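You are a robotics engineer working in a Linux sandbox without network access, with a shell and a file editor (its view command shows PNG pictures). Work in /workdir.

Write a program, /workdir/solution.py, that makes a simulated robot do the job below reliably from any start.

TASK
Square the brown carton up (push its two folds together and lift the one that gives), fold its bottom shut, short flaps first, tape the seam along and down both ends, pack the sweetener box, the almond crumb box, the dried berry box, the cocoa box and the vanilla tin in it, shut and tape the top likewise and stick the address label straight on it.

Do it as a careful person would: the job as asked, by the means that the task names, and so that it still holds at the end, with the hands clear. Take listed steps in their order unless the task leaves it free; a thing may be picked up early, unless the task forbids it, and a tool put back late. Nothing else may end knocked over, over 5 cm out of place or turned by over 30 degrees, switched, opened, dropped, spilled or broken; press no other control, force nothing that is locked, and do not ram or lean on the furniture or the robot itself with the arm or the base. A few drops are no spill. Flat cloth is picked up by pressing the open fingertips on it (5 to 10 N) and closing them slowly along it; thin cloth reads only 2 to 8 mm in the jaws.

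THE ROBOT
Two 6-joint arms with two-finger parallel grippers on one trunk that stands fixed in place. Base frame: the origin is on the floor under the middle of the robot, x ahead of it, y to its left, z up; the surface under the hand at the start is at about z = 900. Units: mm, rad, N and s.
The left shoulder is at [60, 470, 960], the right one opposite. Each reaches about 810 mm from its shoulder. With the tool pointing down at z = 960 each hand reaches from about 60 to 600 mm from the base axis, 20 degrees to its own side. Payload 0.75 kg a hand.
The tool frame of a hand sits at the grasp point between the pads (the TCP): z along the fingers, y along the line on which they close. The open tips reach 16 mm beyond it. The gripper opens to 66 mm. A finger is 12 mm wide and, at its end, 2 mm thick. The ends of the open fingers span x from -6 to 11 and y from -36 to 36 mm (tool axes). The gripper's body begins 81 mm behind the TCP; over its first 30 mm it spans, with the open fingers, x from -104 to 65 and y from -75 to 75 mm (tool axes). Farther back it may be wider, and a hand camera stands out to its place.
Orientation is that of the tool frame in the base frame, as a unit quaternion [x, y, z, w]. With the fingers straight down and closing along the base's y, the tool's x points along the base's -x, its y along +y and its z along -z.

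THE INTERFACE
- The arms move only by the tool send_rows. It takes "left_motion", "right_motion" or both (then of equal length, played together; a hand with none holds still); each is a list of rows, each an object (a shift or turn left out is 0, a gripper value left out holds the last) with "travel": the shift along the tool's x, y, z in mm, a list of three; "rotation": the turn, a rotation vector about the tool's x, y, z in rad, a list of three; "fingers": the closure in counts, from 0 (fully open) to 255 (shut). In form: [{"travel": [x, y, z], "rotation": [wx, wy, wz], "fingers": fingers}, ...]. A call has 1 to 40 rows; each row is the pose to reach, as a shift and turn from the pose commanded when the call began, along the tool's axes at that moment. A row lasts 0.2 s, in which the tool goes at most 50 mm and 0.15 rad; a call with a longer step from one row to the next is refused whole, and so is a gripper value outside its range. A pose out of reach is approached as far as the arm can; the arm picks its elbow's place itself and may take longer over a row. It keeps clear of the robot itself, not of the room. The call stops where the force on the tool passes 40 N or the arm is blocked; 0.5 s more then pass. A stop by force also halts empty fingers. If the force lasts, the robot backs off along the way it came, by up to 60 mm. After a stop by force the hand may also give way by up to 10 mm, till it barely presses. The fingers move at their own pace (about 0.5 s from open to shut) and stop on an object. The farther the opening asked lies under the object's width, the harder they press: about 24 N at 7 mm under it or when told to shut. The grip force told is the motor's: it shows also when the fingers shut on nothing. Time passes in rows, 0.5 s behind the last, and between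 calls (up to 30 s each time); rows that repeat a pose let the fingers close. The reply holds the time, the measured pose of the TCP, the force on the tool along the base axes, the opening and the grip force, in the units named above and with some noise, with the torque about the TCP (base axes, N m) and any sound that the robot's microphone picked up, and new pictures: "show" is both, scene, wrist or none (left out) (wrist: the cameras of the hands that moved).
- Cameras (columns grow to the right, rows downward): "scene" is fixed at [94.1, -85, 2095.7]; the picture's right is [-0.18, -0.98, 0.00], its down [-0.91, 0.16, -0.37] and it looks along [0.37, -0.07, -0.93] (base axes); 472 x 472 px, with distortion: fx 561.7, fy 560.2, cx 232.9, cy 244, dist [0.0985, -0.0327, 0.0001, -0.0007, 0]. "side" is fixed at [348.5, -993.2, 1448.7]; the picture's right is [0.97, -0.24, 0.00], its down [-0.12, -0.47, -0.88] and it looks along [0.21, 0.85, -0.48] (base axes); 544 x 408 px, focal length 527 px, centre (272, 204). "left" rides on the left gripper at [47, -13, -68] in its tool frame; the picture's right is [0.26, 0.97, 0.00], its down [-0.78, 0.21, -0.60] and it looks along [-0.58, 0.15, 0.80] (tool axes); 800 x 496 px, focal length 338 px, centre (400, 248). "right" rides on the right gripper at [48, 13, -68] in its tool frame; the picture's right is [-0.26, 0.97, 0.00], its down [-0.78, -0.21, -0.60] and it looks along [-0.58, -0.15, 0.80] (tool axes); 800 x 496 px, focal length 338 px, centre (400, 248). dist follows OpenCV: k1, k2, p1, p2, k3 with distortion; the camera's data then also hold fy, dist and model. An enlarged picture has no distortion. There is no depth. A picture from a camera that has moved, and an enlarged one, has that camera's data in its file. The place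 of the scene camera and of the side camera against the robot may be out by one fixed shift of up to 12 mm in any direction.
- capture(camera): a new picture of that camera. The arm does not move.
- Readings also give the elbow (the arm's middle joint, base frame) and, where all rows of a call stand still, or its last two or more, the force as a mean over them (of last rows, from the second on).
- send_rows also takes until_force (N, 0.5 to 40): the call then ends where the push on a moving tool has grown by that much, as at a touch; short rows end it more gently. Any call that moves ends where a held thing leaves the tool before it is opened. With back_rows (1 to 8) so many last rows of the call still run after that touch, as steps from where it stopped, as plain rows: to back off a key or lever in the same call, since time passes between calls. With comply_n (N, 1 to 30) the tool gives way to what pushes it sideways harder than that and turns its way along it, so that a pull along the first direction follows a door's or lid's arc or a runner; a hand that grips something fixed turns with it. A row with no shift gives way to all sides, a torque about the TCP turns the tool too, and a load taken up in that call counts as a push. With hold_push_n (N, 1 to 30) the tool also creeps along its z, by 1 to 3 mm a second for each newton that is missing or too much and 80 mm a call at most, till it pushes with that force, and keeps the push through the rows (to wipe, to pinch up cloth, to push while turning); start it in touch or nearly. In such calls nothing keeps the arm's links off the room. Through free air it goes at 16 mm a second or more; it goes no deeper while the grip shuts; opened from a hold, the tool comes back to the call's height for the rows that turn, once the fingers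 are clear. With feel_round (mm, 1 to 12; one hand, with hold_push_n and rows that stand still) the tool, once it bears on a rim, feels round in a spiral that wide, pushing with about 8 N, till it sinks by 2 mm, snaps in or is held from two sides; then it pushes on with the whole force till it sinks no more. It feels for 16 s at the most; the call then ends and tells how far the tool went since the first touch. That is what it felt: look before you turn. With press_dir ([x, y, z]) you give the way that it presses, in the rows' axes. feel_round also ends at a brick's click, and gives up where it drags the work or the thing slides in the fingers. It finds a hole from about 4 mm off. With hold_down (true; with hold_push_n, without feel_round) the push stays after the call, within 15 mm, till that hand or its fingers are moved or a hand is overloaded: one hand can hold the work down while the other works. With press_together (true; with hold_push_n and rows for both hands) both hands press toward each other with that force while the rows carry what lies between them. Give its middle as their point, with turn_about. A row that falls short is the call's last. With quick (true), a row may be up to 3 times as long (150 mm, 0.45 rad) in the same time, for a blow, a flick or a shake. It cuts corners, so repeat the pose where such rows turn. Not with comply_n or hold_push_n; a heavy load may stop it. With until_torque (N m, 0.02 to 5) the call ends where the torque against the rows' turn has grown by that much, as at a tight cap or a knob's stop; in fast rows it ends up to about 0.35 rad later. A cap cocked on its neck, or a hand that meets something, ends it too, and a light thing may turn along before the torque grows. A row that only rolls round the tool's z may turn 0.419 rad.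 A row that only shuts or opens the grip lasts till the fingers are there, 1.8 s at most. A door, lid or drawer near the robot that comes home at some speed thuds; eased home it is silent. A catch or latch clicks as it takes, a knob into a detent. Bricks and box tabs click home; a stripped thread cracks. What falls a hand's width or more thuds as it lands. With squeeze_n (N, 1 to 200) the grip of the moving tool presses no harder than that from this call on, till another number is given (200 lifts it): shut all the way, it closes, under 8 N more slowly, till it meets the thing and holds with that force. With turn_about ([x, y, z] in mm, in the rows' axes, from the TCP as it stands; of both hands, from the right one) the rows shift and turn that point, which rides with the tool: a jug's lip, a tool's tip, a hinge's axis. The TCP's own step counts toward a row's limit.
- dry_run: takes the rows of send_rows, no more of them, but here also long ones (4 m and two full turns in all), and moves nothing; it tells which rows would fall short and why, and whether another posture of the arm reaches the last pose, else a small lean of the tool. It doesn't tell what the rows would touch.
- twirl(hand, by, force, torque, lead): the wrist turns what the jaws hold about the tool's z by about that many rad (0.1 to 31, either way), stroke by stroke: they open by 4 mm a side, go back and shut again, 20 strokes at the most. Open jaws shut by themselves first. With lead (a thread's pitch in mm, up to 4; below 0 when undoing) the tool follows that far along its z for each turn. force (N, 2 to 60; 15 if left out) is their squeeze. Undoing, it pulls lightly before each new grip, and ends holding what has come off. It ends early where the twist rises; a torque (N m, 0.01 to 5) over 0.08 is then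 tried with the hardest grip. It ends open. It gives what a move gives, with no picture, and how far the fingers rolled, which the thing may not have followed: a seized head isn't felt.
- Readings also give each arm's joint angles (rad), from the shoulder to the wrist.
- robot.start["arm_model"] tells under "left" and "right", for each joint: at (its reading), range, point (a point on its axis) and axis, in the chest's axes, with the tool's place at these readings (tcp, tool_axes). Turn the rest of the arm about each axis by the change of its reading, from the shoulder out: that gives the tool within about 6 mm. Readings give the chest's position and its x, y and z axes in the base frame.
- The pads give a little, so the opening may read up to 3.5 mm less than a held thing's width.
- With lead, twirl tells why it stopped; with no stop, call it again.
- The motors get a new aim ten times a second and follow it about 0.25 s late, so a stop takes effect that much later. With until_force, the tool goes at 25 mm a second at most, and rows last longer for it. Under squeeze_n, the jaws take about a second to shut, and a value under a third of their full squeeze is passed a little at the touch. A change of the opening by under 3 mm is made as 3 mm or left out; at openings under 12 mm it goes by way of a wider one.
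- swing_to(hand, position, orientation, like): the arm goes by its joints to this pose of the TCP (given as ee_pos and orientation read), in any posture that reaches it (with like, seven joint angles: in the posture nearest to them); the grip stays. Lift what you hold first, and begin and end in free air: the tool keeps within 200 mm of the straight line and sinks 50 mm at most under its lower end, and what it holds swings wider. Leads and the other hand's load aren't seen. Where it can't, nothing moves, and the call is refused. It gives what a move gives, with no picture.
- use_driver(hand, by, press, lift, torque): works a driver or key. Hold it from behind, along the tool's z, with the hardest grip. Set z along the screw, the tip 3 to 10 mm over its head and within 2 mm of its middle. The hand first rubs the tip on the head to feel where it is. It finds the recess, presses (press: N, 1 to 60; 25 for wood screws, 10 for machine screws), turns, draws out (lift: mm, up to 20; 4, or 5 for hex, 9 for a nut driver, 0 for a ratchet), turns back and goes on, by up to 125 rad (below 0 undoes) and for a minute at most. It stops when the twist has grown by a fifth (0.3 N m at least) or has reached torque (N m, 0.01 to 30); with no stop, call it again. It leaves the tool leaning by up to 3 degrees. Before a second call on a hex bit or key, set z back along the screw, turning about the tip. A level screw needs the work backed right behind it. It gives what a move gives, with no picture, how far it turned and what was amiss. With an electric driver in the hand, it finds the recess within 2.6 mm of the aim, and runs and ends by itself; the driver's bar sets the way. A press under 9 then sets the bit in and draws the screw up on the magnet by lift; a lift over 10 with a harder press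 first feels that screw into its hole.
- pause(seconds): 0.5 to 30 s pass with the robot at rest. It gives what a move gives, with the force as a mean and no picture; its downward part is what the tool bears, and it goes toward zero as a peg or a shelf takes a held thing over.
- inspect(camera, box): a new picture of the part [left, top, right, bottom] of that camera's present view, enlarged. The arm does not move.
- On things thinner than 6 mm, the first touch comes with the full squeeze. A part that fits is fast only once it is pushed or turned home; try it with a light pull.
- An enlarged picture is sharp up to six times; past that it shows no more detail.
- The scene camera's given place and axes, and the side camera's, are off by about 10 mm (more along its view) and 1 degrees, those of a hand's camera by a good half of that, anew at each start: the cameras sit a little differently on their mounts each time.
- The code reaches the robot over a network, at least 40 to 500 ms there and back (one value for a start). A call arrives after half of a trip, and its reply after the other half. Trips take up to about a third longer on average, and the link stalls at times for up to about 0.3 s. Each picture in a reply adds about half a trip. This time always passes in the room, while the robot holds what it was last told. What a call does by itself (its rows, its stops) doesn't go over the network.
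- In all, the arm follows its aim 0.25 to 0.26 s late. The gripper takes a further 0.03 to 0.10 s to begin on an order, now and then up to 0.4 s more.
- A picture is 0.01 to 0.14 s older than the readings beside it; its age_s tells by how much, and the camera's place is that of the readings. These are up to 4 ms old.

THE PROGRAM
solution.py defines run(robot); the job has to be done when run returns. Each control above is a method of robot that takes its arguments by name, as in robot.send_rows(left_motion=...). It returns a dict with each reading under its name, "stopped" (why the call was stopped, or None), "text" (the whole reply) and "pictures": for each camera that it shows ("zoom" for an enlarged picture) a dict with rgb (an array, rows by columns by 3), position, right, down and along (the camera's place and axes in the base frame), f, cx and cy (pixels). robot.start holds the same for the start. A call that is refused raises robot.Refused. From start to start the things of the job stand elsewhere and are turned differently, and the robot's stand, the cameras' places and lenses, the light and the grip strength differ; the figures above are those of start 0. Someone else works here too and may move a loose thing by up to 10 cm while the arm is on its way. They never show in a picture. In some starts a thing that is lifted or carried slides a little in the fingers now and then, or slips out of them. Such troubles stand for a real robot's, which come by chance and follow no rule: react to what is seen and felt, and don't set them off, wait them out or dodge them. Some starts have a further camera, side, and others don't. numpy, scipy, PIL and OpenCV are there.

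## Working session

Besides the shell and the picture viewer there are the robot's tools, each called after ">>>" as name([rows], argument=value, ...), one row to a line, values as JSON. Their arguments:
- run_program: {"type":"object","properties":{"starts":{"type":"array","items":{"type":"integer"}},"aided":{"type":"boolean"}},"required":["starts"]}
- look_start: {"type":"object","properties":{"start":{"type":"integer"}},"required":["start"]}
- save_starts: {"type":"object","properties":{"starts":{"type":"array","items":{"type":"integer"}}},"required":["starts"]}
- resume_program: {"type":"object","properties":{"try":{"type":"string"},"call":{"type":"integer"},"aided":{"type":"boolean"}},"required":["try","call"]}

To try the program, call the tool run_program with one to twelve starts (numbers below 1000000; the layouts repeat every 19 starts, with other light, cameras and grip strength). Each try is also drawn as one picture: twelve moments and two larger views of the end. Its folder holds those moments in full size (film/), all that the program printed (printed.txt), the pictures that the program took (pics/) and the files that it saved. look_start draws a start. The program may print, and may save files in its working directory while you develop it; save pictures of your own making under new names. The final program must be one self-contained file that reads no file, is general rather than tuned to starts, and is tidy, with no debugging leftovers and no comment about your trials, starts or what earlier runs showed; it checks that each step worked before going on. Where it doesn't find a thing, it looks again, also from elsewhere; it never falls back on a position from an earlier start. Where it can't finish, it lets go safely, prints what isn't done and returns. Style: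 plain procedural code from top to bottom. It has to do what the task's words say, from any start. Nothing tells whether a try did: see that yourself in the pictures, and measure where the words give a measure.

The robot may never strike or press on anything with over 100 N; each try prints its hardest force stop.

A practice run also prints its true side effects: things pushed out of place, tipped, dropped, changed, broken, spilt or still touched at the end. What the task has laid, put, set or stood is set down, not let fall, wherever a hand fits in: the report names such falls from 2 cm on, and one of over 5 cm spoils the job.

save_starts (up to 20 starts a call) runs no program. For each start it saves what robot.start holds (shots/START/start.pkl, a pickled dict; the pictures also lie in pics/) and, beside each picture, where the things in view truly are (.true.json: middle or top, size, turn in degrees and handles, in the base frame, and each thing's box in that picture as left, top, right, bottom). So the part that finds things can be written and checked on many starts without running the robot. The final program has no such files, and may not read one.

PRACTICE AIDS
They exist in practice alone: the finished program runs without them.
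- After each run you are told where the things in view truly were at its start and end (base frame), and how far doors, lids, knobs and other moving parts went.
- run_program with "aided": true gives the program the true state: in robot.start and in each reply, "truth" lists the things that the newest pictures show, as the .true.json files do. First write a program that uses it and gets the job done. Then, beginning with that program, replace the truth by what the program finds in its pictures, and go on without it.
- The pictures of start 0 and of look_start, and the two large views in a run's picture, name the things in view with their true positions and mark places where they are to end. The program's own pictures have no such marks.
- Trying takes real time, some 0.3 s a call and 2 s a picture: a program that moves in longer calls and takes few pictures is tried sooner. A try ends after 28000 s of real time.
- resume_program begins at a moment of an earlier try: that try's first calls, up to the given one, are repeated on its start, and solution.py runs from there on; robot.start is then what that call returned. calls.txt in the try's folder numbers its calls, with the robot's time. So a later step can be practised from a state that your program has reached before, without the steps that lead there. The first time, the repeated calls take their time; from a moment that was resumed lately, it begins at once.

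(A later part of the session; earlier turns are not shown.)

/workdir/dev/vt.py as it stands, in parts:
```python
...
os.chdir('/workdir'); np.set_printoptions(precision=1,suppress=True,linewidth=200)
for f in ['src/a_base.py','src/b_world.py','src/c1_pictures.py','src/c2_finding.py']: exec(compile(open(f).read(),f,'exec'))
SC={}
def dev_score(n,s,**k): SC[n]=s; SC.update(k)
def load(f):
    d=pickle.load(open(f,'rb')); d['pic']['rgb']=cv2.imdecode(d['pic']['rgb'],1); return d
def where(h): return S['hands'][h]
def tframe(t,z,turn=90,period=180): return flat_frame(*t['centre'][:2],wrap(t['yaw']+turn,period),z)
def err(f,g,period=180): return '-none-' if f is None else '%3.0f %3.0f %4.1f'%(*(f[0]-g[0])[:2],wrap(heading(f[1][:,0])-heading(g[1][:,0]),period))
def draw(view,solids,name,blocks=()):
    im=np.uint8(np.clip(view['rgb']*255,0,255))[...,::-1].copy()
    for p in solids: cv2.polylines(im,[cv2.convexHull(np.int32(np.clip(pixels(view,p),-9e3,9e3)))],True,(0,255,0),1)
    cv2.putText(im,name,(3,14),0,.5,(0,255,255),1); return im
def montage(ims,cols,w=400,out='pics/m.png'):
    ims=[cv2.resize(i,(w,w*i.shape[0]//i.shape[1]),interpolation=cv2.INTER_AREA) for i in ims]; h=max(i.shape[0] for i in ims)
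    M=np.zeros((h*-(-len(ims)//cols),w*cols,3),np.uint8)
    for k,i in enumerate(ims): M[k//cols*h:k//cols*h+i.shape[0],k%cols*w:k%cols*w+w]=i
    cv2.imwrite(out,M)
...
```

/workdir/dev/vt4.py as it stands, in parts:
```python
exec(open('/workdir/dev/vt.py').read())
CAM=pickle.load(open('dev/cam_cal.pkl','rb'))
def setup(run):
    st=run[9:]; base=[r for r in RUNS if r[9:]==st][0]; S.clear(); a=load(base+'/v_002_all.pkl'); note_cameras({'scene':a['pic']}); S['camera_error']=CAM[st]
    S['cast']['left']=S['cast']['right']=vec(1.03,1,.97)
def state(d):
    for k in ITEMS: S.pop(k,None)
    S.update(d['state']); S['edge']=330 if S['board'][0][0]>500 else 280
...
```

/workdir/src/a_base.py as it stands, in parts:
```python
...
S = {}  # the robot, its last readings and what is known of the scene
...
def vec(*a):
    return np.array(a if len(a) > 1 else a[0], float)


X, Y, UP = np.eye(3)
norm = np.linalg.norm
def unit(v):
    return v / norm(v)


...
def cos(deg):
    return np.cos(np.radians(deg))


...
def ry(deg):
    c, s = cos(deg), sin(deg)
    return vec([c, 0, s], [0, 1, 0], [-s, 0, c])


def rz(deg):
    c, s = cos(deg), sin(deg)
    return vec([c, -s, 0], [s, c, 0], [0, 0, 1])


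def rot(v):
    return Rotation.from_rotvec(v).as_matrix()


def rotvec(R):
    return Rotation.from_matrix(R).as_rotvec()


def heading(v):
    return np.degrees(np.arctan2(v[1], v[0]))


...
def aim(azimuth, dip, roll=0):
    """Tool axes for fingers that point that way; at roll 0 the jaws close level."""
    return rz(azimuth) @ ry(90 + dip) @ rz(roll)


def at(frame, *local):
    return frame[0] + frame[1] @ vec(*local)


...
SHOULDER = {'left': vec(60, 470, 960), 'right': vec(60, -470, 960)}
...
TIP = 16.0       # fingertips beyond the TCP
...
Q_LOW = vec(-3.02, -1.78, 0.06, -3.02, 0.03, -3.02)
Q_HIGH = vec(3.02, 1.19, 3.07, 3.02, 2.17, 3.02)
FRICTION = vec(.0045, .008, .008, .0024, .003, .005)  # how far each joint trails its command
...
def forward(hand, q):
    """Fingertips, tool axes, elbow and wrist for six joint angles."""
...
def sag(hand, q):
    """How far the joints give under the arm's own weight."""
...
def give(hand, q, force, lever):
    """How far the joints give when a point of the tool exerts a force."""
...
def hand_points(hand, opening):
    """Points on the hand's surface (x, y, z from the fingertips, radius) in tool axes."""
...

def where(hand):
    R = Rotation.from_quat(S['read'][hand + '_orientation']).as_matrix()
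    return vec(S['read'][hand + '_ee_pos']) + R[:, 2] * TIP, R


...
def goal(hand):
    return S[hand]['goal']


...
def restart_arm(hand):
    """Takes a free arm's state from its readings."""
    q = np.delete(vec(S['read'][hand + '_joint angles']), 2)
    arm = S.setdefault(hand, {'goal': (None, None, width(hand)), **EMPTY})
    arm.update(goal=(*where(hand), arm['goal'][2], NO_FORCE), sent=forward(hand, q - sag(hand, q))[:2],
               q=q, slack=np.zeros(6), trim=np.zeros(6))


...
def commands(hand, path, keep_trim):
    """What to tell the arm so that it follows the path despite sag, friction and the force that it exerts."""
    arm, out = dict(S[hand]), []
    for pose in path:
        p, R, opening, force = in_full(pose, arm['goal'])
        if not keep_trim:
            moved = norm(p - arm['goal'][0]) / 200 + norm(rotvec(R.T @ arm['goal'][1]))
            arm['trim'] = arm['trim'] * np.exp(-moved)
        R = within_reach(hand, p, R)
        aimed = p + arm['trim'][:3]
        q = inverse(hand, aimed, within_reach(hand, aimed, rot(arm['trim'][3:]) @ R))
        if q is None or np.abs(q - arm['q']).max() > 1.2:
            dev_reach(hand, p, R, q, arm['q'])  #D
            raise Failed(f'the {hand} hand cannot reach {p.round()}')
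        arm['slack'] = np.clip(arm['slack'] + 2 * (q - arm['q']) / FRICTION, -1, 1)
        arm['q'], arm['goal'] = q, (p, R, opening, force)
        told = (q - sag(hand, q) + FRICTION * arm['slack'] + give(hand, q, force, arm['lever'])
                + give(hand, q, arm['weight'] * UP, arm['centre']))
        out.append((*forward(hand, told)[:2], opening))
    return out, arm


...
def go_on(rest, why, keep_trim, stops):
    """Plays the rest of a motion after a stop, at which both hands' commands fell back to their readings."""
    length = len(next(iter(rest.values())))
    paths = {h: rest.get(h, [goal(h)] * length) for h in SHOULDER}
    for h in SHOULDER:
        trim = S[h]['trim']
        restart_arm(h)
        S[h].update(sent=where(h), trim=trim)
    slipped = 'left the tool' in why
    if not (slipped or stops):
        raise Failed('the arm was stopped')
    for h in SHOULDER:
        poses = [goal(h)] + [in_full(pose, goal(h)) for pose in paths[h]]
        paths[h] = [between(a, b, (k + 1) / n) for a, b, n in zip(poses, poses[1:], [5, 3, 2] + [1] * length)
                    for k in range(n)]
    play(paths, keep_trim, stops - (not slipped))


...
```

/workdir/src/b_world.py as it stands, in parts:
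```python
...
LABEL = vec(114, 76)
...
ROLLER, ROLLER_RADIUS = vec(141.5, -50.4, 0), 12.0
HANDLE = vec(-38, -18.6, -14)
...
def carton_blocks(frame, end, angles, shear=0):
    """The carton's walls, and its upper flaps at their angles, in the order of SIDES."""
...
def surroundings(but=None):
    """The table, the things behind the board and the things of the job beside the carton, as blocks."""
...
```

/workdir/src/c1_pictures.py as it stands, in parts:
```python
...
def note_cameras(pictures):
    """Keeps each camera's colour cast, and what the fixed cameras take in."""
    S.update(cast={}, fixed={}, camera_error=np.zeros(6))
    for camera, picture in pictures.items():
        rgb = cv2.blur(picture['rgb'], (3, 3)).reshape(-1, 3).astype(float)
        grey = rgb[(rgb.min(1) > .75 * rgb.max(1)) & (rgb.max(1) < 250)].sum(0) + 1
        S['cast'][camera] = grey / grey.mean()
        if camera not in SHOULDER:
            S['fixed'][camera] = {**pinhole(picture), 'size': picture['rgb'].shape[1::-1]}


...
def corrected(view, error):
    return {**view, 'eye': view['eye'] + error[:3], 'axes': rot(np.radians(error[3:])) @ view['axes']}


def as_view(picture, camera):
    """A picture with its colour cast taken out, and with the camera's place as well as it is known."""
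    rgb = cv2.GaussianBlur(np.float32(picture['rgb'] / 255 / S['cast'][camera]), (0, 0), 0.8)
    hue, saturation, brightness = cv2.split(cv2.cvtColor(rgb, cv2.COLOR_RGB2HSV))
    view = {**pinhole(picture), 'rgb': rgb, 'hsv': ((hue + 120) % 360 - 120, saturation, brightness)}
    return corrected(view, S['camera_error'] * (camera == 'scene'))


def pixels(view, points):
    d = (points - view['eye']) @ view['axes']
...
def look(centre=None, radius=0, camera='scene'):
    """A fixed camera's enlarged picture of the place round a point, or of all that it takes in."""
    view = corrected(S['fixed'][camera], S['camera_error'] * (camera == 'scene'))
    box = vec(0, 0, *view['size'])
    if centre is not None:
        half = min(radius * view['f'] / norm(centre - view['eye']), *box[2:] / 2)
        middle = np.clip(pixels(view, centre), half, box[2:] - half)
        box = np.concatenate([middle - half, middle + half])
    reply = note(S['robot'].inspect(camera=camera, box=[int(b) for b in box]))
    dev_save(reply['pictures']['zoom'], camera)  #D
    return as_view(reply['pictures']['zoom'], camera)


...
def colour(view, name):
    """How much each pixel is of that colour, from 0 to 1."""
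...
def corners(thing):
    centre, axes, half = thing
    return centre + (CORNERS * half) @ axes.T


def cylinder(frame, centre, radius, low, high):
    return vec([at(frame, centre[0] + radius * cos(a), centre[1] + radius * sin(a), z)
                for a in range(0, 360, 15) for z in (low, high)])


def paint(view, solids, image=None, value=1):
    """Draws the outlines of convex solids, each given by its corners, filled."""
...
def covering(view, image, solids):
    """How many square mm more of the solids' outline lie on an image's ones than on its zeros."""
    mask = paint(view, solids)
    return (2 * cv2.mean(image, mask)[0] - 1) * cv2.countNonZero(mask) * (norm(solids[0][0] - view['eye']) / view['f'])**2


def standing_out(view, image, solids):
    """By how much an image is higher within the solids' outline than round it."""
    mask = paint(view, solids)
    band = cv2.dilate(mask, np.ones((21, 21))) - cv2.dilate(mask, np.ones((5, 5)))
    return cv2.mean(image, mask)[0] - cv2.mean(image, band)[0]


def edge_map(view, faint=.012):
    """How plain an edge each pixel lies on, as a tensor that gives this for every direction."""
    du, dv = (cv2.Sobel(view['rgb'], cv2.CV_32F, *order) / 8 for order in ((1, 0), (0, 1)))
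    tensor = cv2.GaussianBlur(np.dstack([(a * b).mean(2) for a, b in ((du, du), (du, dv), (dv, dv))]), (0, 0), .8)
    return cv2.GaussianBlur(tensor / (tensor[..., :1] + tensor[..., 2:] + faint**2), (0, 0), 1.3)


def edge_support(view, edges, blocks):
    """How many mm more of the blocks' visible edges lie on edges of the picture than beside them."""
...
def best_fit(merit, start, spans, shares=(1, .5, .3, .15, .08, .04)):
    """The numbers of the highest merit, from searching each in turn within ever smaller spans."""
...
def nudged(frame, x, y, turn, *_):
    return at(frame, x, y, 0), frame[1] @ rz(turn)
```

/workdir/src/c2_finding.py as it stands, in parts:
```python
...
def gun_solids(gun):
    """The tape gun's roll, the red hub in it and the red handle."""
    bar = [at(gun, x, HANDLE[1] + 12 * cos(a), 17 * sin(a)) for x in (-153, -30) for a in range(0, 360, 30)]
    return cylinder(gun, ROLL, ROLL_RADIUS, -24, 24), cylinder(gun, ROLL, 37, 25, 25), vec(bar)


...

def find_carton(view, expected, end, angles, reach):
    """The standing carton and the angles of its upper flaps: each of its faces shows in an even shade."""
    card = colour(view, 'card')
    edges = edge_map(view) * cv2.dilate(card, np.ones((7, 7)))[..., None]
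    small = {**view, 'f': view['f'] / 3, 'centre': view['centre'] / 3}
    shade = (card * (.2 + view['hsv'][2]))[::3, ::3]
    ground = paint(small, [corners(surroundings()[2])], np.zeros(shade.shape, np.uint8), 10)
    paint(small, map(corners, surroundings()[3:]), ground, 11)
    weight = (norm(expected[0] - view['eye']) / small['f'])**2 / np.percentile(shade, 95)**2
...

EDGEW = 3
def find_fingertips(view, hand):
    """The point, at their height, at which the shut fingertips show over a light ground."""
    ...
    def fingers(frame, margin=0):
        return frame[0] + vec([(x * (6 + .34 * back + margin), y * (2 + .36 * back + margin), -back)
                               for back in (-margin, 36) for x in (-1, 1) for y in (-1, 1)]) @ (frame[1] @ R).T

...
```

View /workdir/pics/m.png

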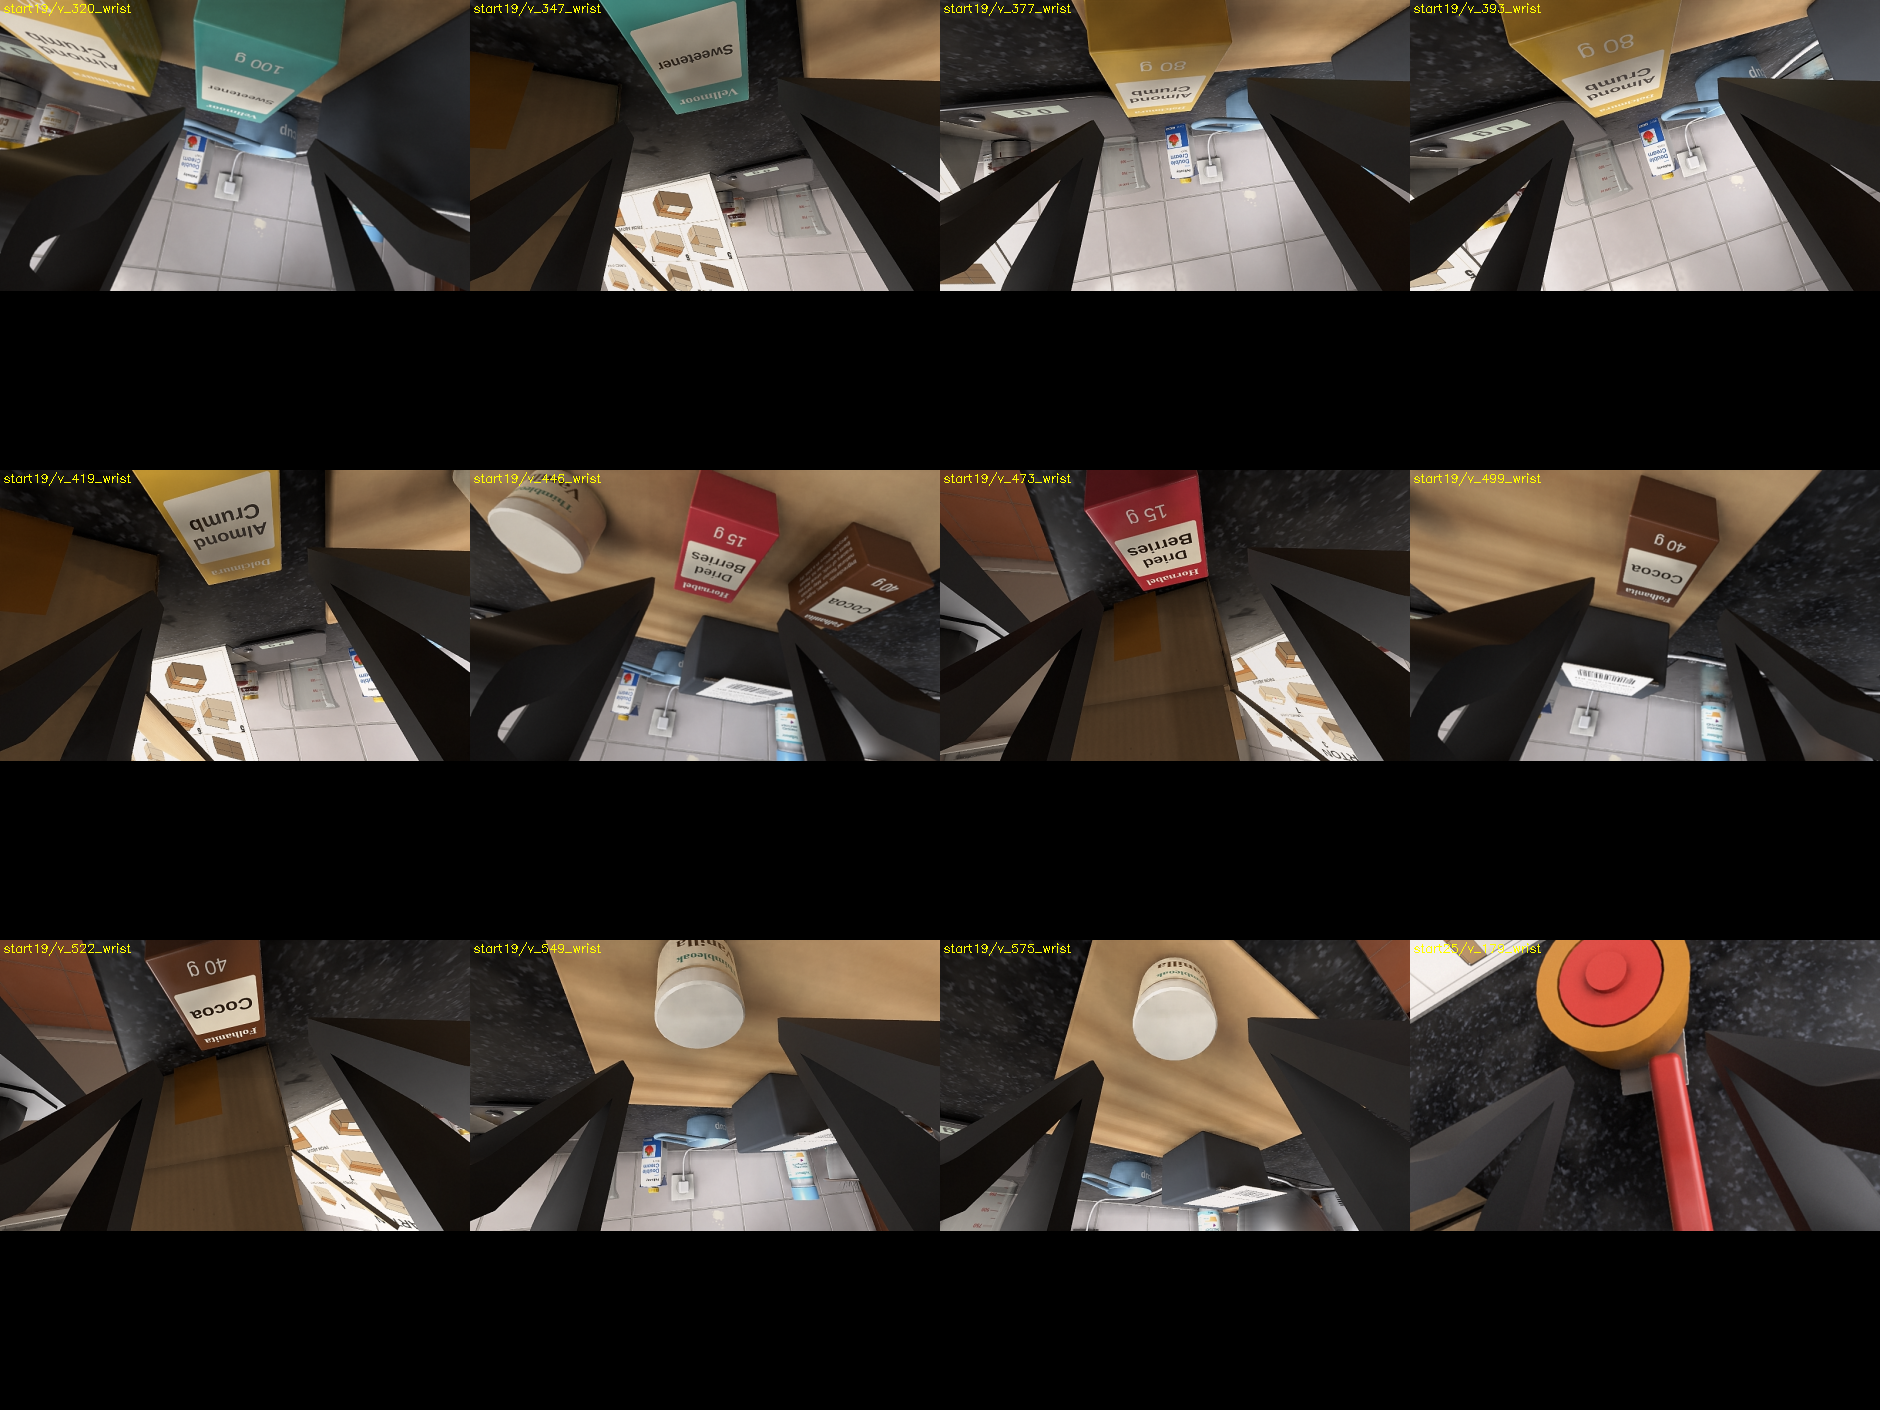

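```bash
cd /workdir; cp -r src src_bak_2340; python3 - <<'E'
import re
p='src/a_base.py'; s=open(p).read()
s=s.replace('''def where(hand):
    R = Rotation.from_quat(S['read'][hand + '_orientation']).as_matrix()
    return vec(S['read'][hand + '_ee_pos']) + R[:, 2] * TIP, R
''','''def as_read(hand):
    """The fingertips, the tool axes and the joint angles, as the motors tell them."""
    R = Rotation.from_quat(S['read'][hand + '_orientation']).as_matrix()
    return vec(S['read'][hand + '_ee_pos']) + R[:, 2] * TIP, R, np.delete(vec(S['read'][hand + '_joint angles']), 2)


def true_pose(hand, reading, error):
    """The pose for a reading, given by how much the six joints and the arm's base are off."""
    p, R, q = reading
    (read_p, read_R), (true_p, true_R) = forward(hand, q)[:2], forward(hand, q + error[:6])[:2]
    return p + true_p - read_p + error[6:], true_R @ read_R.T @ R


def where(hand):
    return true_pose(hand, as_read(hand), S['error'][hand])
''')
s=s.replace('''    q = np.delete(vec(S['read'][hand + '_joint angles']), 2)
    arm = S.setdefault''','''    q = as_read(hand)[2]
    arm = S.setdefault''')
s=s.replace("               q=q, slack=np.zeros(6), trim=np.zeros(6))","               q=q + S['error'][hand][:6], slack=np.zeros(6), trim=np.zeros(6))")
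s=s.replace("    arm, out = dict(S[hand]), []\n","    arm, error, out = dict(S[hand]), S['error'][hand], []\n")
s=s.replace("aimed = p + arm['trim'][:3]\n","aimed = p + arm['trim'][:3] - error[6:]\n")
s=s.replace('''        told = (q - sag(hand, q) + FRICTION * arm['slack'] + give(hand, q, force, arm['lever'])
                + give(hand, q, arm['weight'] * UP, arm['centre']))
''','''        told = (np.clip(q - error[:6], Q_LOW, Q_HIGH) - sag(hand, q) + FRICTION * arm['slack']
                + give(hand, q, force, arm['lever']) + give(hand, q, arm['weight'] * UP, arm['centre']))
''')
s=s.replace("S[h].update(sent=where(h), trim=trim)","S[h].update(sent=as_read(h)[:2], trim=trim)")
open(p,'w').write(s)

p='src/c1_pictures.py'; s=open(p).read()
s=s.replace('''    S.update(cast={}, fixed={}, camera_error=np.zeros(6))
''','''    S.update(cast={}, fixed={})
''')
s=s.replace('''    return corrected(view, S['camera_error'] * (camera == 'scene'))


def pixels''','''    if camera in SHOULDER:
        (read_p, read_R, _), (p, R) = as_read(camera), where(camera)
        return {**view, 'eye': p + R @ read_R.T @ (view['eye'] - read_p), 'axes': R @ read_R.T @ view['axes']}
    return corrected(view, S['error'][camera])


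def pixels''')
s=s.replace("corrected(S['fixed'][camera], S['camera_error'] * (camera == 'scene'))","corrected(S['fixed'][camera], S['error'][camera])")
s=s.replace('''    """Keeps each camera's colour cast, and what the fixed cameras take in."""
    S.update(cast={}, fixed={})
''','''    """Keeps each camera's colour cast, and what the fixed cameras take in."""
    S.update(cast={}, fixed={}, error={name: np.zeros(9 if name in SHOULDER else 6) for name in (*SHOULDER, *pictures)})
''')
open(p,'w').write(s)

p='src/c2_finding.py'; s=open(p).read()
a=s.index('def find_carton'); b=s.index('EDGEW = 3')
s=s[:a]+'''def find_held_gun(view, gun, hand_solids):
    """The frame of the gun, which may sit turned and shifted between the fingers."""
    hidden = paint(view, hand_solids) * colour(view, 'dark') / 2
    tape, red = (np.maximum(colour(view, name), hidden) for name in ('tape', 'red'))

    def sitting(numbers):
        axes = gun[1] @ rot(np.radians(numbers[:3]))
        return at(gun, *(HANDLE + (numbers[3], 0, numbers[4]))) - axes @ HANDLE, axes

    def band(frame):
        return np.vstack([gun_solids(frame)[0], cylinder(frame, ROLLER, ROLLER_RADIUS, -24, 24)])

    def merit(numbers):
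        frame = sitting(numbers)
        return (covering(view, tape, [band(frame)]) + covering(view, red, gun_solids(frame)[2:])
                - 25 * norm(numbers / (4, 8, 4, 4, 4))**2)

    numbers = best_fit(merit, np.zeros(5), (14, 20, 14, 12, 12), (1, 1, .5, .5, .3, .3, .2, .2, .1))
    score = cv2.mean(tape, paint(view, [band(sitting(numbers))]))[0]
    dev_score('held', score, numbers=numbers, solids=[band(sitting(numbers)), gun_solids(sitting(numbers))[2]])  #D
    if score > .6:
        return sitting(numbers)


def find_held_label(view, grip, hand_solids):
    """The frame of the label's held end, from which it hangs along the x axis."""
    image = cv2.morphologyEx(colour(view, 'white'), cv2.MORPH_CLOSE, np.ones((11, 11)))
    image = np.maximum(image, paint(view, hand_solids) * colour(view, 'dark') / 2)

    def sheet(numbers):
        frame = nudged(grip, *numbers)
        return [vec([at(frame, *(ry(numbers[3]) @ (x, y, 0))) for x in (0, LABEL[0]) for y in (-LABEL[1] / 2, LABEL[1] / 2)])]

    numbers = best_fit(lambda n: covering(view, image, sheet(n)), (0, 0, 0, 35), (20, 25, 16, 25), (1, 1, .5, .3, .15, .08))
    score = standing_out(view, image, sheet(numbers))
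    dev_score('held label', score, numbers=numbers, solids=sheet(numbers))  #D
    if score > .55:
        return nudged(grip, *numbers)


def find_carton(view, expected, end, angles, spreads, reach):
    """The standing carton and its upper flaps' angles, each within its spread: every face shows in an even shade."""
    card = colour(view, 'card')
    edges = edge_map(view) * cv2.dilate(card, np.ones((7, 7)))[..., None]
    small = {**view, 'f': view['f'] / 3, 'centre': view['centre'] / 3}
    shade = (card * (.2 + view['hsv'][2]))[::3, ::3]
    ground = paint(small, [corners(surroundings()[2])], np.zeros(shade.shape, np.uint8), 10)
    paint(small, map(corners, surroundings()[3:]), ground, 11)
    weight = (norm(expected[0] - view['eye']) / small['f'])**2 / np.percentile(shade, 95)**2
    low, high = np.maximum(angles - spreads, -52), np.minimum(angles + spreads, 93)

    def blocks(numbers):
        return carton_blocks(nudged(expected, *numbers), end, numbers[4:], numbers[3])

    def faces(numbers):
        parts, image = blocks(numbers), ground.copy()
        paint(small, [np.vstack([corners(wall)[::2] for wall in parts[:4]])], image, 9)
        for k in np.argsort([norm(view['eye'] - part[0]) - 2 * part[0][2] for part in parts])[::-1]:
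            paint(small, [corners(parts[k])], image, int(k) + 1)
        return image.ravel()

    def evenness(numbers):
        image = faces(numbers)
        sums, sizes = np.bincount(image, shade.ravel())[1:], np.bincount(image)[1:]
        beyond = np.abs(numbers[4:] - np.clip(numbers[4:], low, high)).sum()
        return weight * sums @ (sums / (sizes + 9)) - 2 * (np.abs(numbers[4:] - angles).sum() + numbers[3]**2 + 99 * beyond)

    def merit(numbers):
        return evenness(numbers) + 3 * edge_support(view, edges, blocks(numbers))

    def with_best_flaps(numbers, flaps):
        for k in flaps:
            flap = np.eye(8)[4 + k]
            numbers = max((numbers + flap * (angle - numbers) for angle in np.arange(low[k], high[k] + 1, 6)), key=merit)
            numbers = best_fit(merit, numbers, 4 * flap, (.4,))
        return numbers

    numbers = best_fit(evenness, (0, 0, 0, 0, *angles), (reach, reach, 30, 0, 0, 0, 0, 0), (1, .5, .2))
    numbers = best_fit(evenness, numbers, (8, 8, 6, 6, 30, 30, 30, 30), (.4, .4))
    numbers = best_fit(merit, numbers, (0, 8, 4, 6, 0, 10, 0, 10), (.4, .4))
    for axis, most in ((0, 36), (1, 12), (0, 8)):
        way = np.append(rz(numbers[2])[:2, axis], np.zeros(6))
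        numbers = max((with_best_flaps(numbers + shift * way, (axis, axis + 2)) for shift in range(-most, most + 1, 4)), key=merit)
        numbers = best_fit(merit, numbers, (4, 4, 5, 5, 10, 10, 10, 10), (1, .4, .2))
    image, seen = faces(numbers), card[::3, ::3].ravel()
    band = cv2.dilate(np.uint8((image > 0) & (image < 10)).reshape(shade.shape), np.ones((9, 9))).ravel() & (image == 0)
    score = seen[(image > 0) & (image < 9)].mean() - seen[band > 0].mean()
    dev_score('carton', score, numbers=numbers, blocks=blocks(numbers), merit=merit, evenness=evenness)  #D
    if score > .6:
        return nudged(expected, *numbers), numbers[4:]


'''+s[b+len('EDGEW = 3\n'):]
open(p,'w').write(s)
E
sed -i "s/S\['camera_error'\]=CAM\[st\]/S['error']['scene']=CAM[st]/" dev/vt4.py
python3 - <<'E'
s=open('/workdir/dev/vt.py').read()
s=s.replace("def where(h): return S['hands'][h]","def where(h): return S['hands'][h]\ndef as_read(h): return (*S['hands'][h],None)")
open('/workdir/dev/vt.py','w').write(s)
E
cat > dev/vt5.py <<'E'
__name__='x'; exec(open('/workdir/dev/vt4.py').read())
def hand_solids(hand):
    p,R=where(hand); P=hand_points(hand,goal(hand)[2] if 0 else 24); P=p+P[:,:3]@R.T
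    return [P[:36],P[36:72],P[72:]]
GRIP=aim(0,46,180)
def gun_true(d):
    t=d['truth']['red tape gun']; c,h=vec(t['centre']),vec(t['handles'][0])
    G=where('right')[1]@GRIP.T; want=unit(c-h); have=unit(G@vec(93.5,18.5,0))
    G=rot(np.cross(have,want))@G
    if abs(G[2,1])>.4: G=rot(want*(G[2,2]-cos(t['tilt']))/(np.cross(G[:,2],want)[2]))@G
    return c,G
ims=[]
for f in sorted(glob.glob('runs/0[6-8]*/v_*_roller.pkl')):
    run=os.path.dirname(f)
    if run[9:] not in CAM: continue
    setup(run); d=load(f); state(d); S['hands']=d['hands']; v=as_view(d['pic'],'scene'); p,R=where('right'); G=R@GRIP.T; g=(p-G@HANDLE,G)
    if abs(G[2,2])>.5: continue
    t0=time.time(); r=find_held_gun(v,g,hand_solids('right')); t=gun_true(d); ax=d['state']['carton'][1]
    if r: 
        e=at(r,*ROLLER)-at(t,*ROLLER); ray=unit(at(t,*ROLLER)-v['eye']); e2=e-ray*(e@ray)
        print(f[5:],'%.2f'%SC['held'],SC['numbers'],'prior',((at(g,*ROLLER)-at(t,*ROLLER))@ax).round(),'err',(e@ax).round(),(e2@ax).round(),'rot',(np.degrees(rotvec(r[1]@t[1].T))@ax).round(),'%.1fs'%(time.time()-t0))
    else: print(f,SC['held'])
    ims.append(draw(v,SC['solids'],f[5:8]+f[14:23]))
for f in sorted(glob.glob('runs/0[6-8]*/v_*_labelover.pkl')):
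    setup(os.path.dirname(f)); d=load(f); state(d); S['hands']=d['hands']; v=as_view(d['pic'],'scene'); p,R=where('left'); ax=d['state']['carton'][1]@rz(-90)
    r=find_held_label(v,(p-15*ax[:,0],ax),hand_solids('left')); print(SC['held label'],SC['numbers'],d['truth']['address label'],heading(ax[:,0])); ims.append(draw(v,SC['solids'],'label'))
montage(ims[-15:],5,380)
E
python3 dev/vt5.py
```

```text
063_start0/v_175_roller.pkl 0.74 [-7.9 -1.3 -6.1  0.1  6.4] prior [ 7. -3. 18.] err [-9. 10. 29.] [-3. -1. -0.] rot [ 7. -2.  7.] 1.2s
063_start10/v_168_roller.pkl 0.72 [-5.6  6.4 -0.7  6.8  5. ] prior [-10.  -6. -13.] err [  3.  -4. -17.] [-2. -0. -1.] rot [-5. -3.  5.] 1.2s
runs/064_start0/v_191_roller.pkl 0.5868872283458241
064_start1/v_152_roller.pkl 0.79 [-9.   6.8 -0.2 10.9  2.1] prior [-12.  -7.  -1.] err [  2.  -2. -11.] [-1. -0. -0.] rot [-2. -5.  6.] 1.1s
064_start10/v_173_roller.pkl 0.63 [ 4.2  6.7 -0.9  2.8 -1. ] prior [-22.  -5. -21.] err [  2.  -3. -15.] [-2.  0. -1.] rot [-1.  4. -3.] 1.1s
runs/064_start15/v_167_roller.pkl 0.2868463769871938
065_start0/v_175_roller.pkl 0.64 [ 0.   4.  -6.5 15.2  2.4] prior [-17.  -2.   9.] err [-4. 12. 25.] [ 0. -0.  0.] rot [ 7. -3.  3.] 1.0s
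065_start10/v_175_roller.pkl 0.78 [-1.9  5.3  3.7  4.8  5.2] prior [ -7.  -1. -19.] err [  6.  -6. -28.] [-4.  1. -2.] rot [-8.  1. -1.] 1.1s
065_start15/v_171_roller.pkl 0.73 [ 8.6  0.   4.5 14.   9.6] prior [ 4. -8. 20.] err [-1.  1.  1.] [-1.  1.  0.] rot [-2.  8. -4.] 1.1s
065_start6/v_178_roller.pkl 0.83 [-3.3  5.3  0.6 21.7 -1.2] prior [-24. -22.  17.] err [-5. -3.  8.] [-3. -5.  0.] rot [-2. -9.  3.] 1.1s
runs/065_start7/v_197_roller.pkl 0.4437580615679671
runs/071_start15/v_175_roller.pkl 0.33430759089948187
072_start15/v_188_roller.pkl 0.70 [-5.   4.  -0.6 -7.2  8.7] prior [-11.  -6. -19.] err [-12.   1. -18.] [-10.  -2.   1.] rot [ 3.  6. -1.] 1.1s
runs/072_start15/v_192_roller.pkl 0.15768372558193675
runs/072_start15/v_196_roller.pkl 0.40890276378554447
runs/073_start15/v_189_roller.pkl 0.4434523144658555
073_start15/v_191_roller.pkl 0.70 [ 8.5 -0.4  3.7 10.  10.4] prior [ 8. -2. 15.] err [-0. -1. -0.] [ 0. -1.  0.] rot [-2.  7. -6.] 1.1s
runs/080_start19/v_186_roller.pkl 0.39908626634813366
080_start19/v_188_roller.pkl 0.89 [-3.7  1.3  6.1  9.2 -0.4] prior [-5.  1.  5.] err [ -1.  -5. -17.] [-2.  2. -1.] rot [-5. -3.  1.] 1.1s
runs/080_start25/v_188_roller.pkl 0.32618892192524007
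080_start25/v_190_roller.pkl 0.88 [ -0.9  10.   -1.9  16.7 -11.2] prior [-44.  -4.  14.] err [-0.  7.  9.] [ 0.  2. -1.] rot [ 0. -6.  5.] 1.1s
runs/080_start27/v_174_roller.pkl 0.30451749659835303
080_start27/v_176_roller.pkl 0.67 [ 7.5 10.   1.9  2.8  0.4] prior [-34.  -0.  -8.] err [ -0.  -2. -17.] [ 0. -2. -0.] rot [-2.  8. -6.] 1.1s
runs/080_start29/v_175_roller.pkl 0.4453744664566485
080_start29/v_177_roller.pkl 0.82 [-11.2  11.3   0.9   3.6  -1.2] prior [-29.  -3. -14.] err [  2.  -3. -21.] [-5. -0. -1.] rot [-5. -9.  8.] 1.2s
runs/086_start19/v_708_roller.pkl 0.426740813969633
086_start19/v_710_roller.pkl 0.85 [-3.5  2.4  3.3 10.7  0.7] prior [-8. -1.  7.] err [ -3.   1. -10.] [-4.  4. -2.] rot [-2. -3.  3.] 1.1s
0.8776603486125305 [-4.8 -0.3  1.3 28.2] {'name': 'address label', 'centre': [423.0, -157.0, 1054.0], 'size': [76.0, 114.0, 0.0], 'yaw': -143.0, 'tilt': 33, 'foot_top_z': [1023.0, 1084.0]} -50.13457089920043
```

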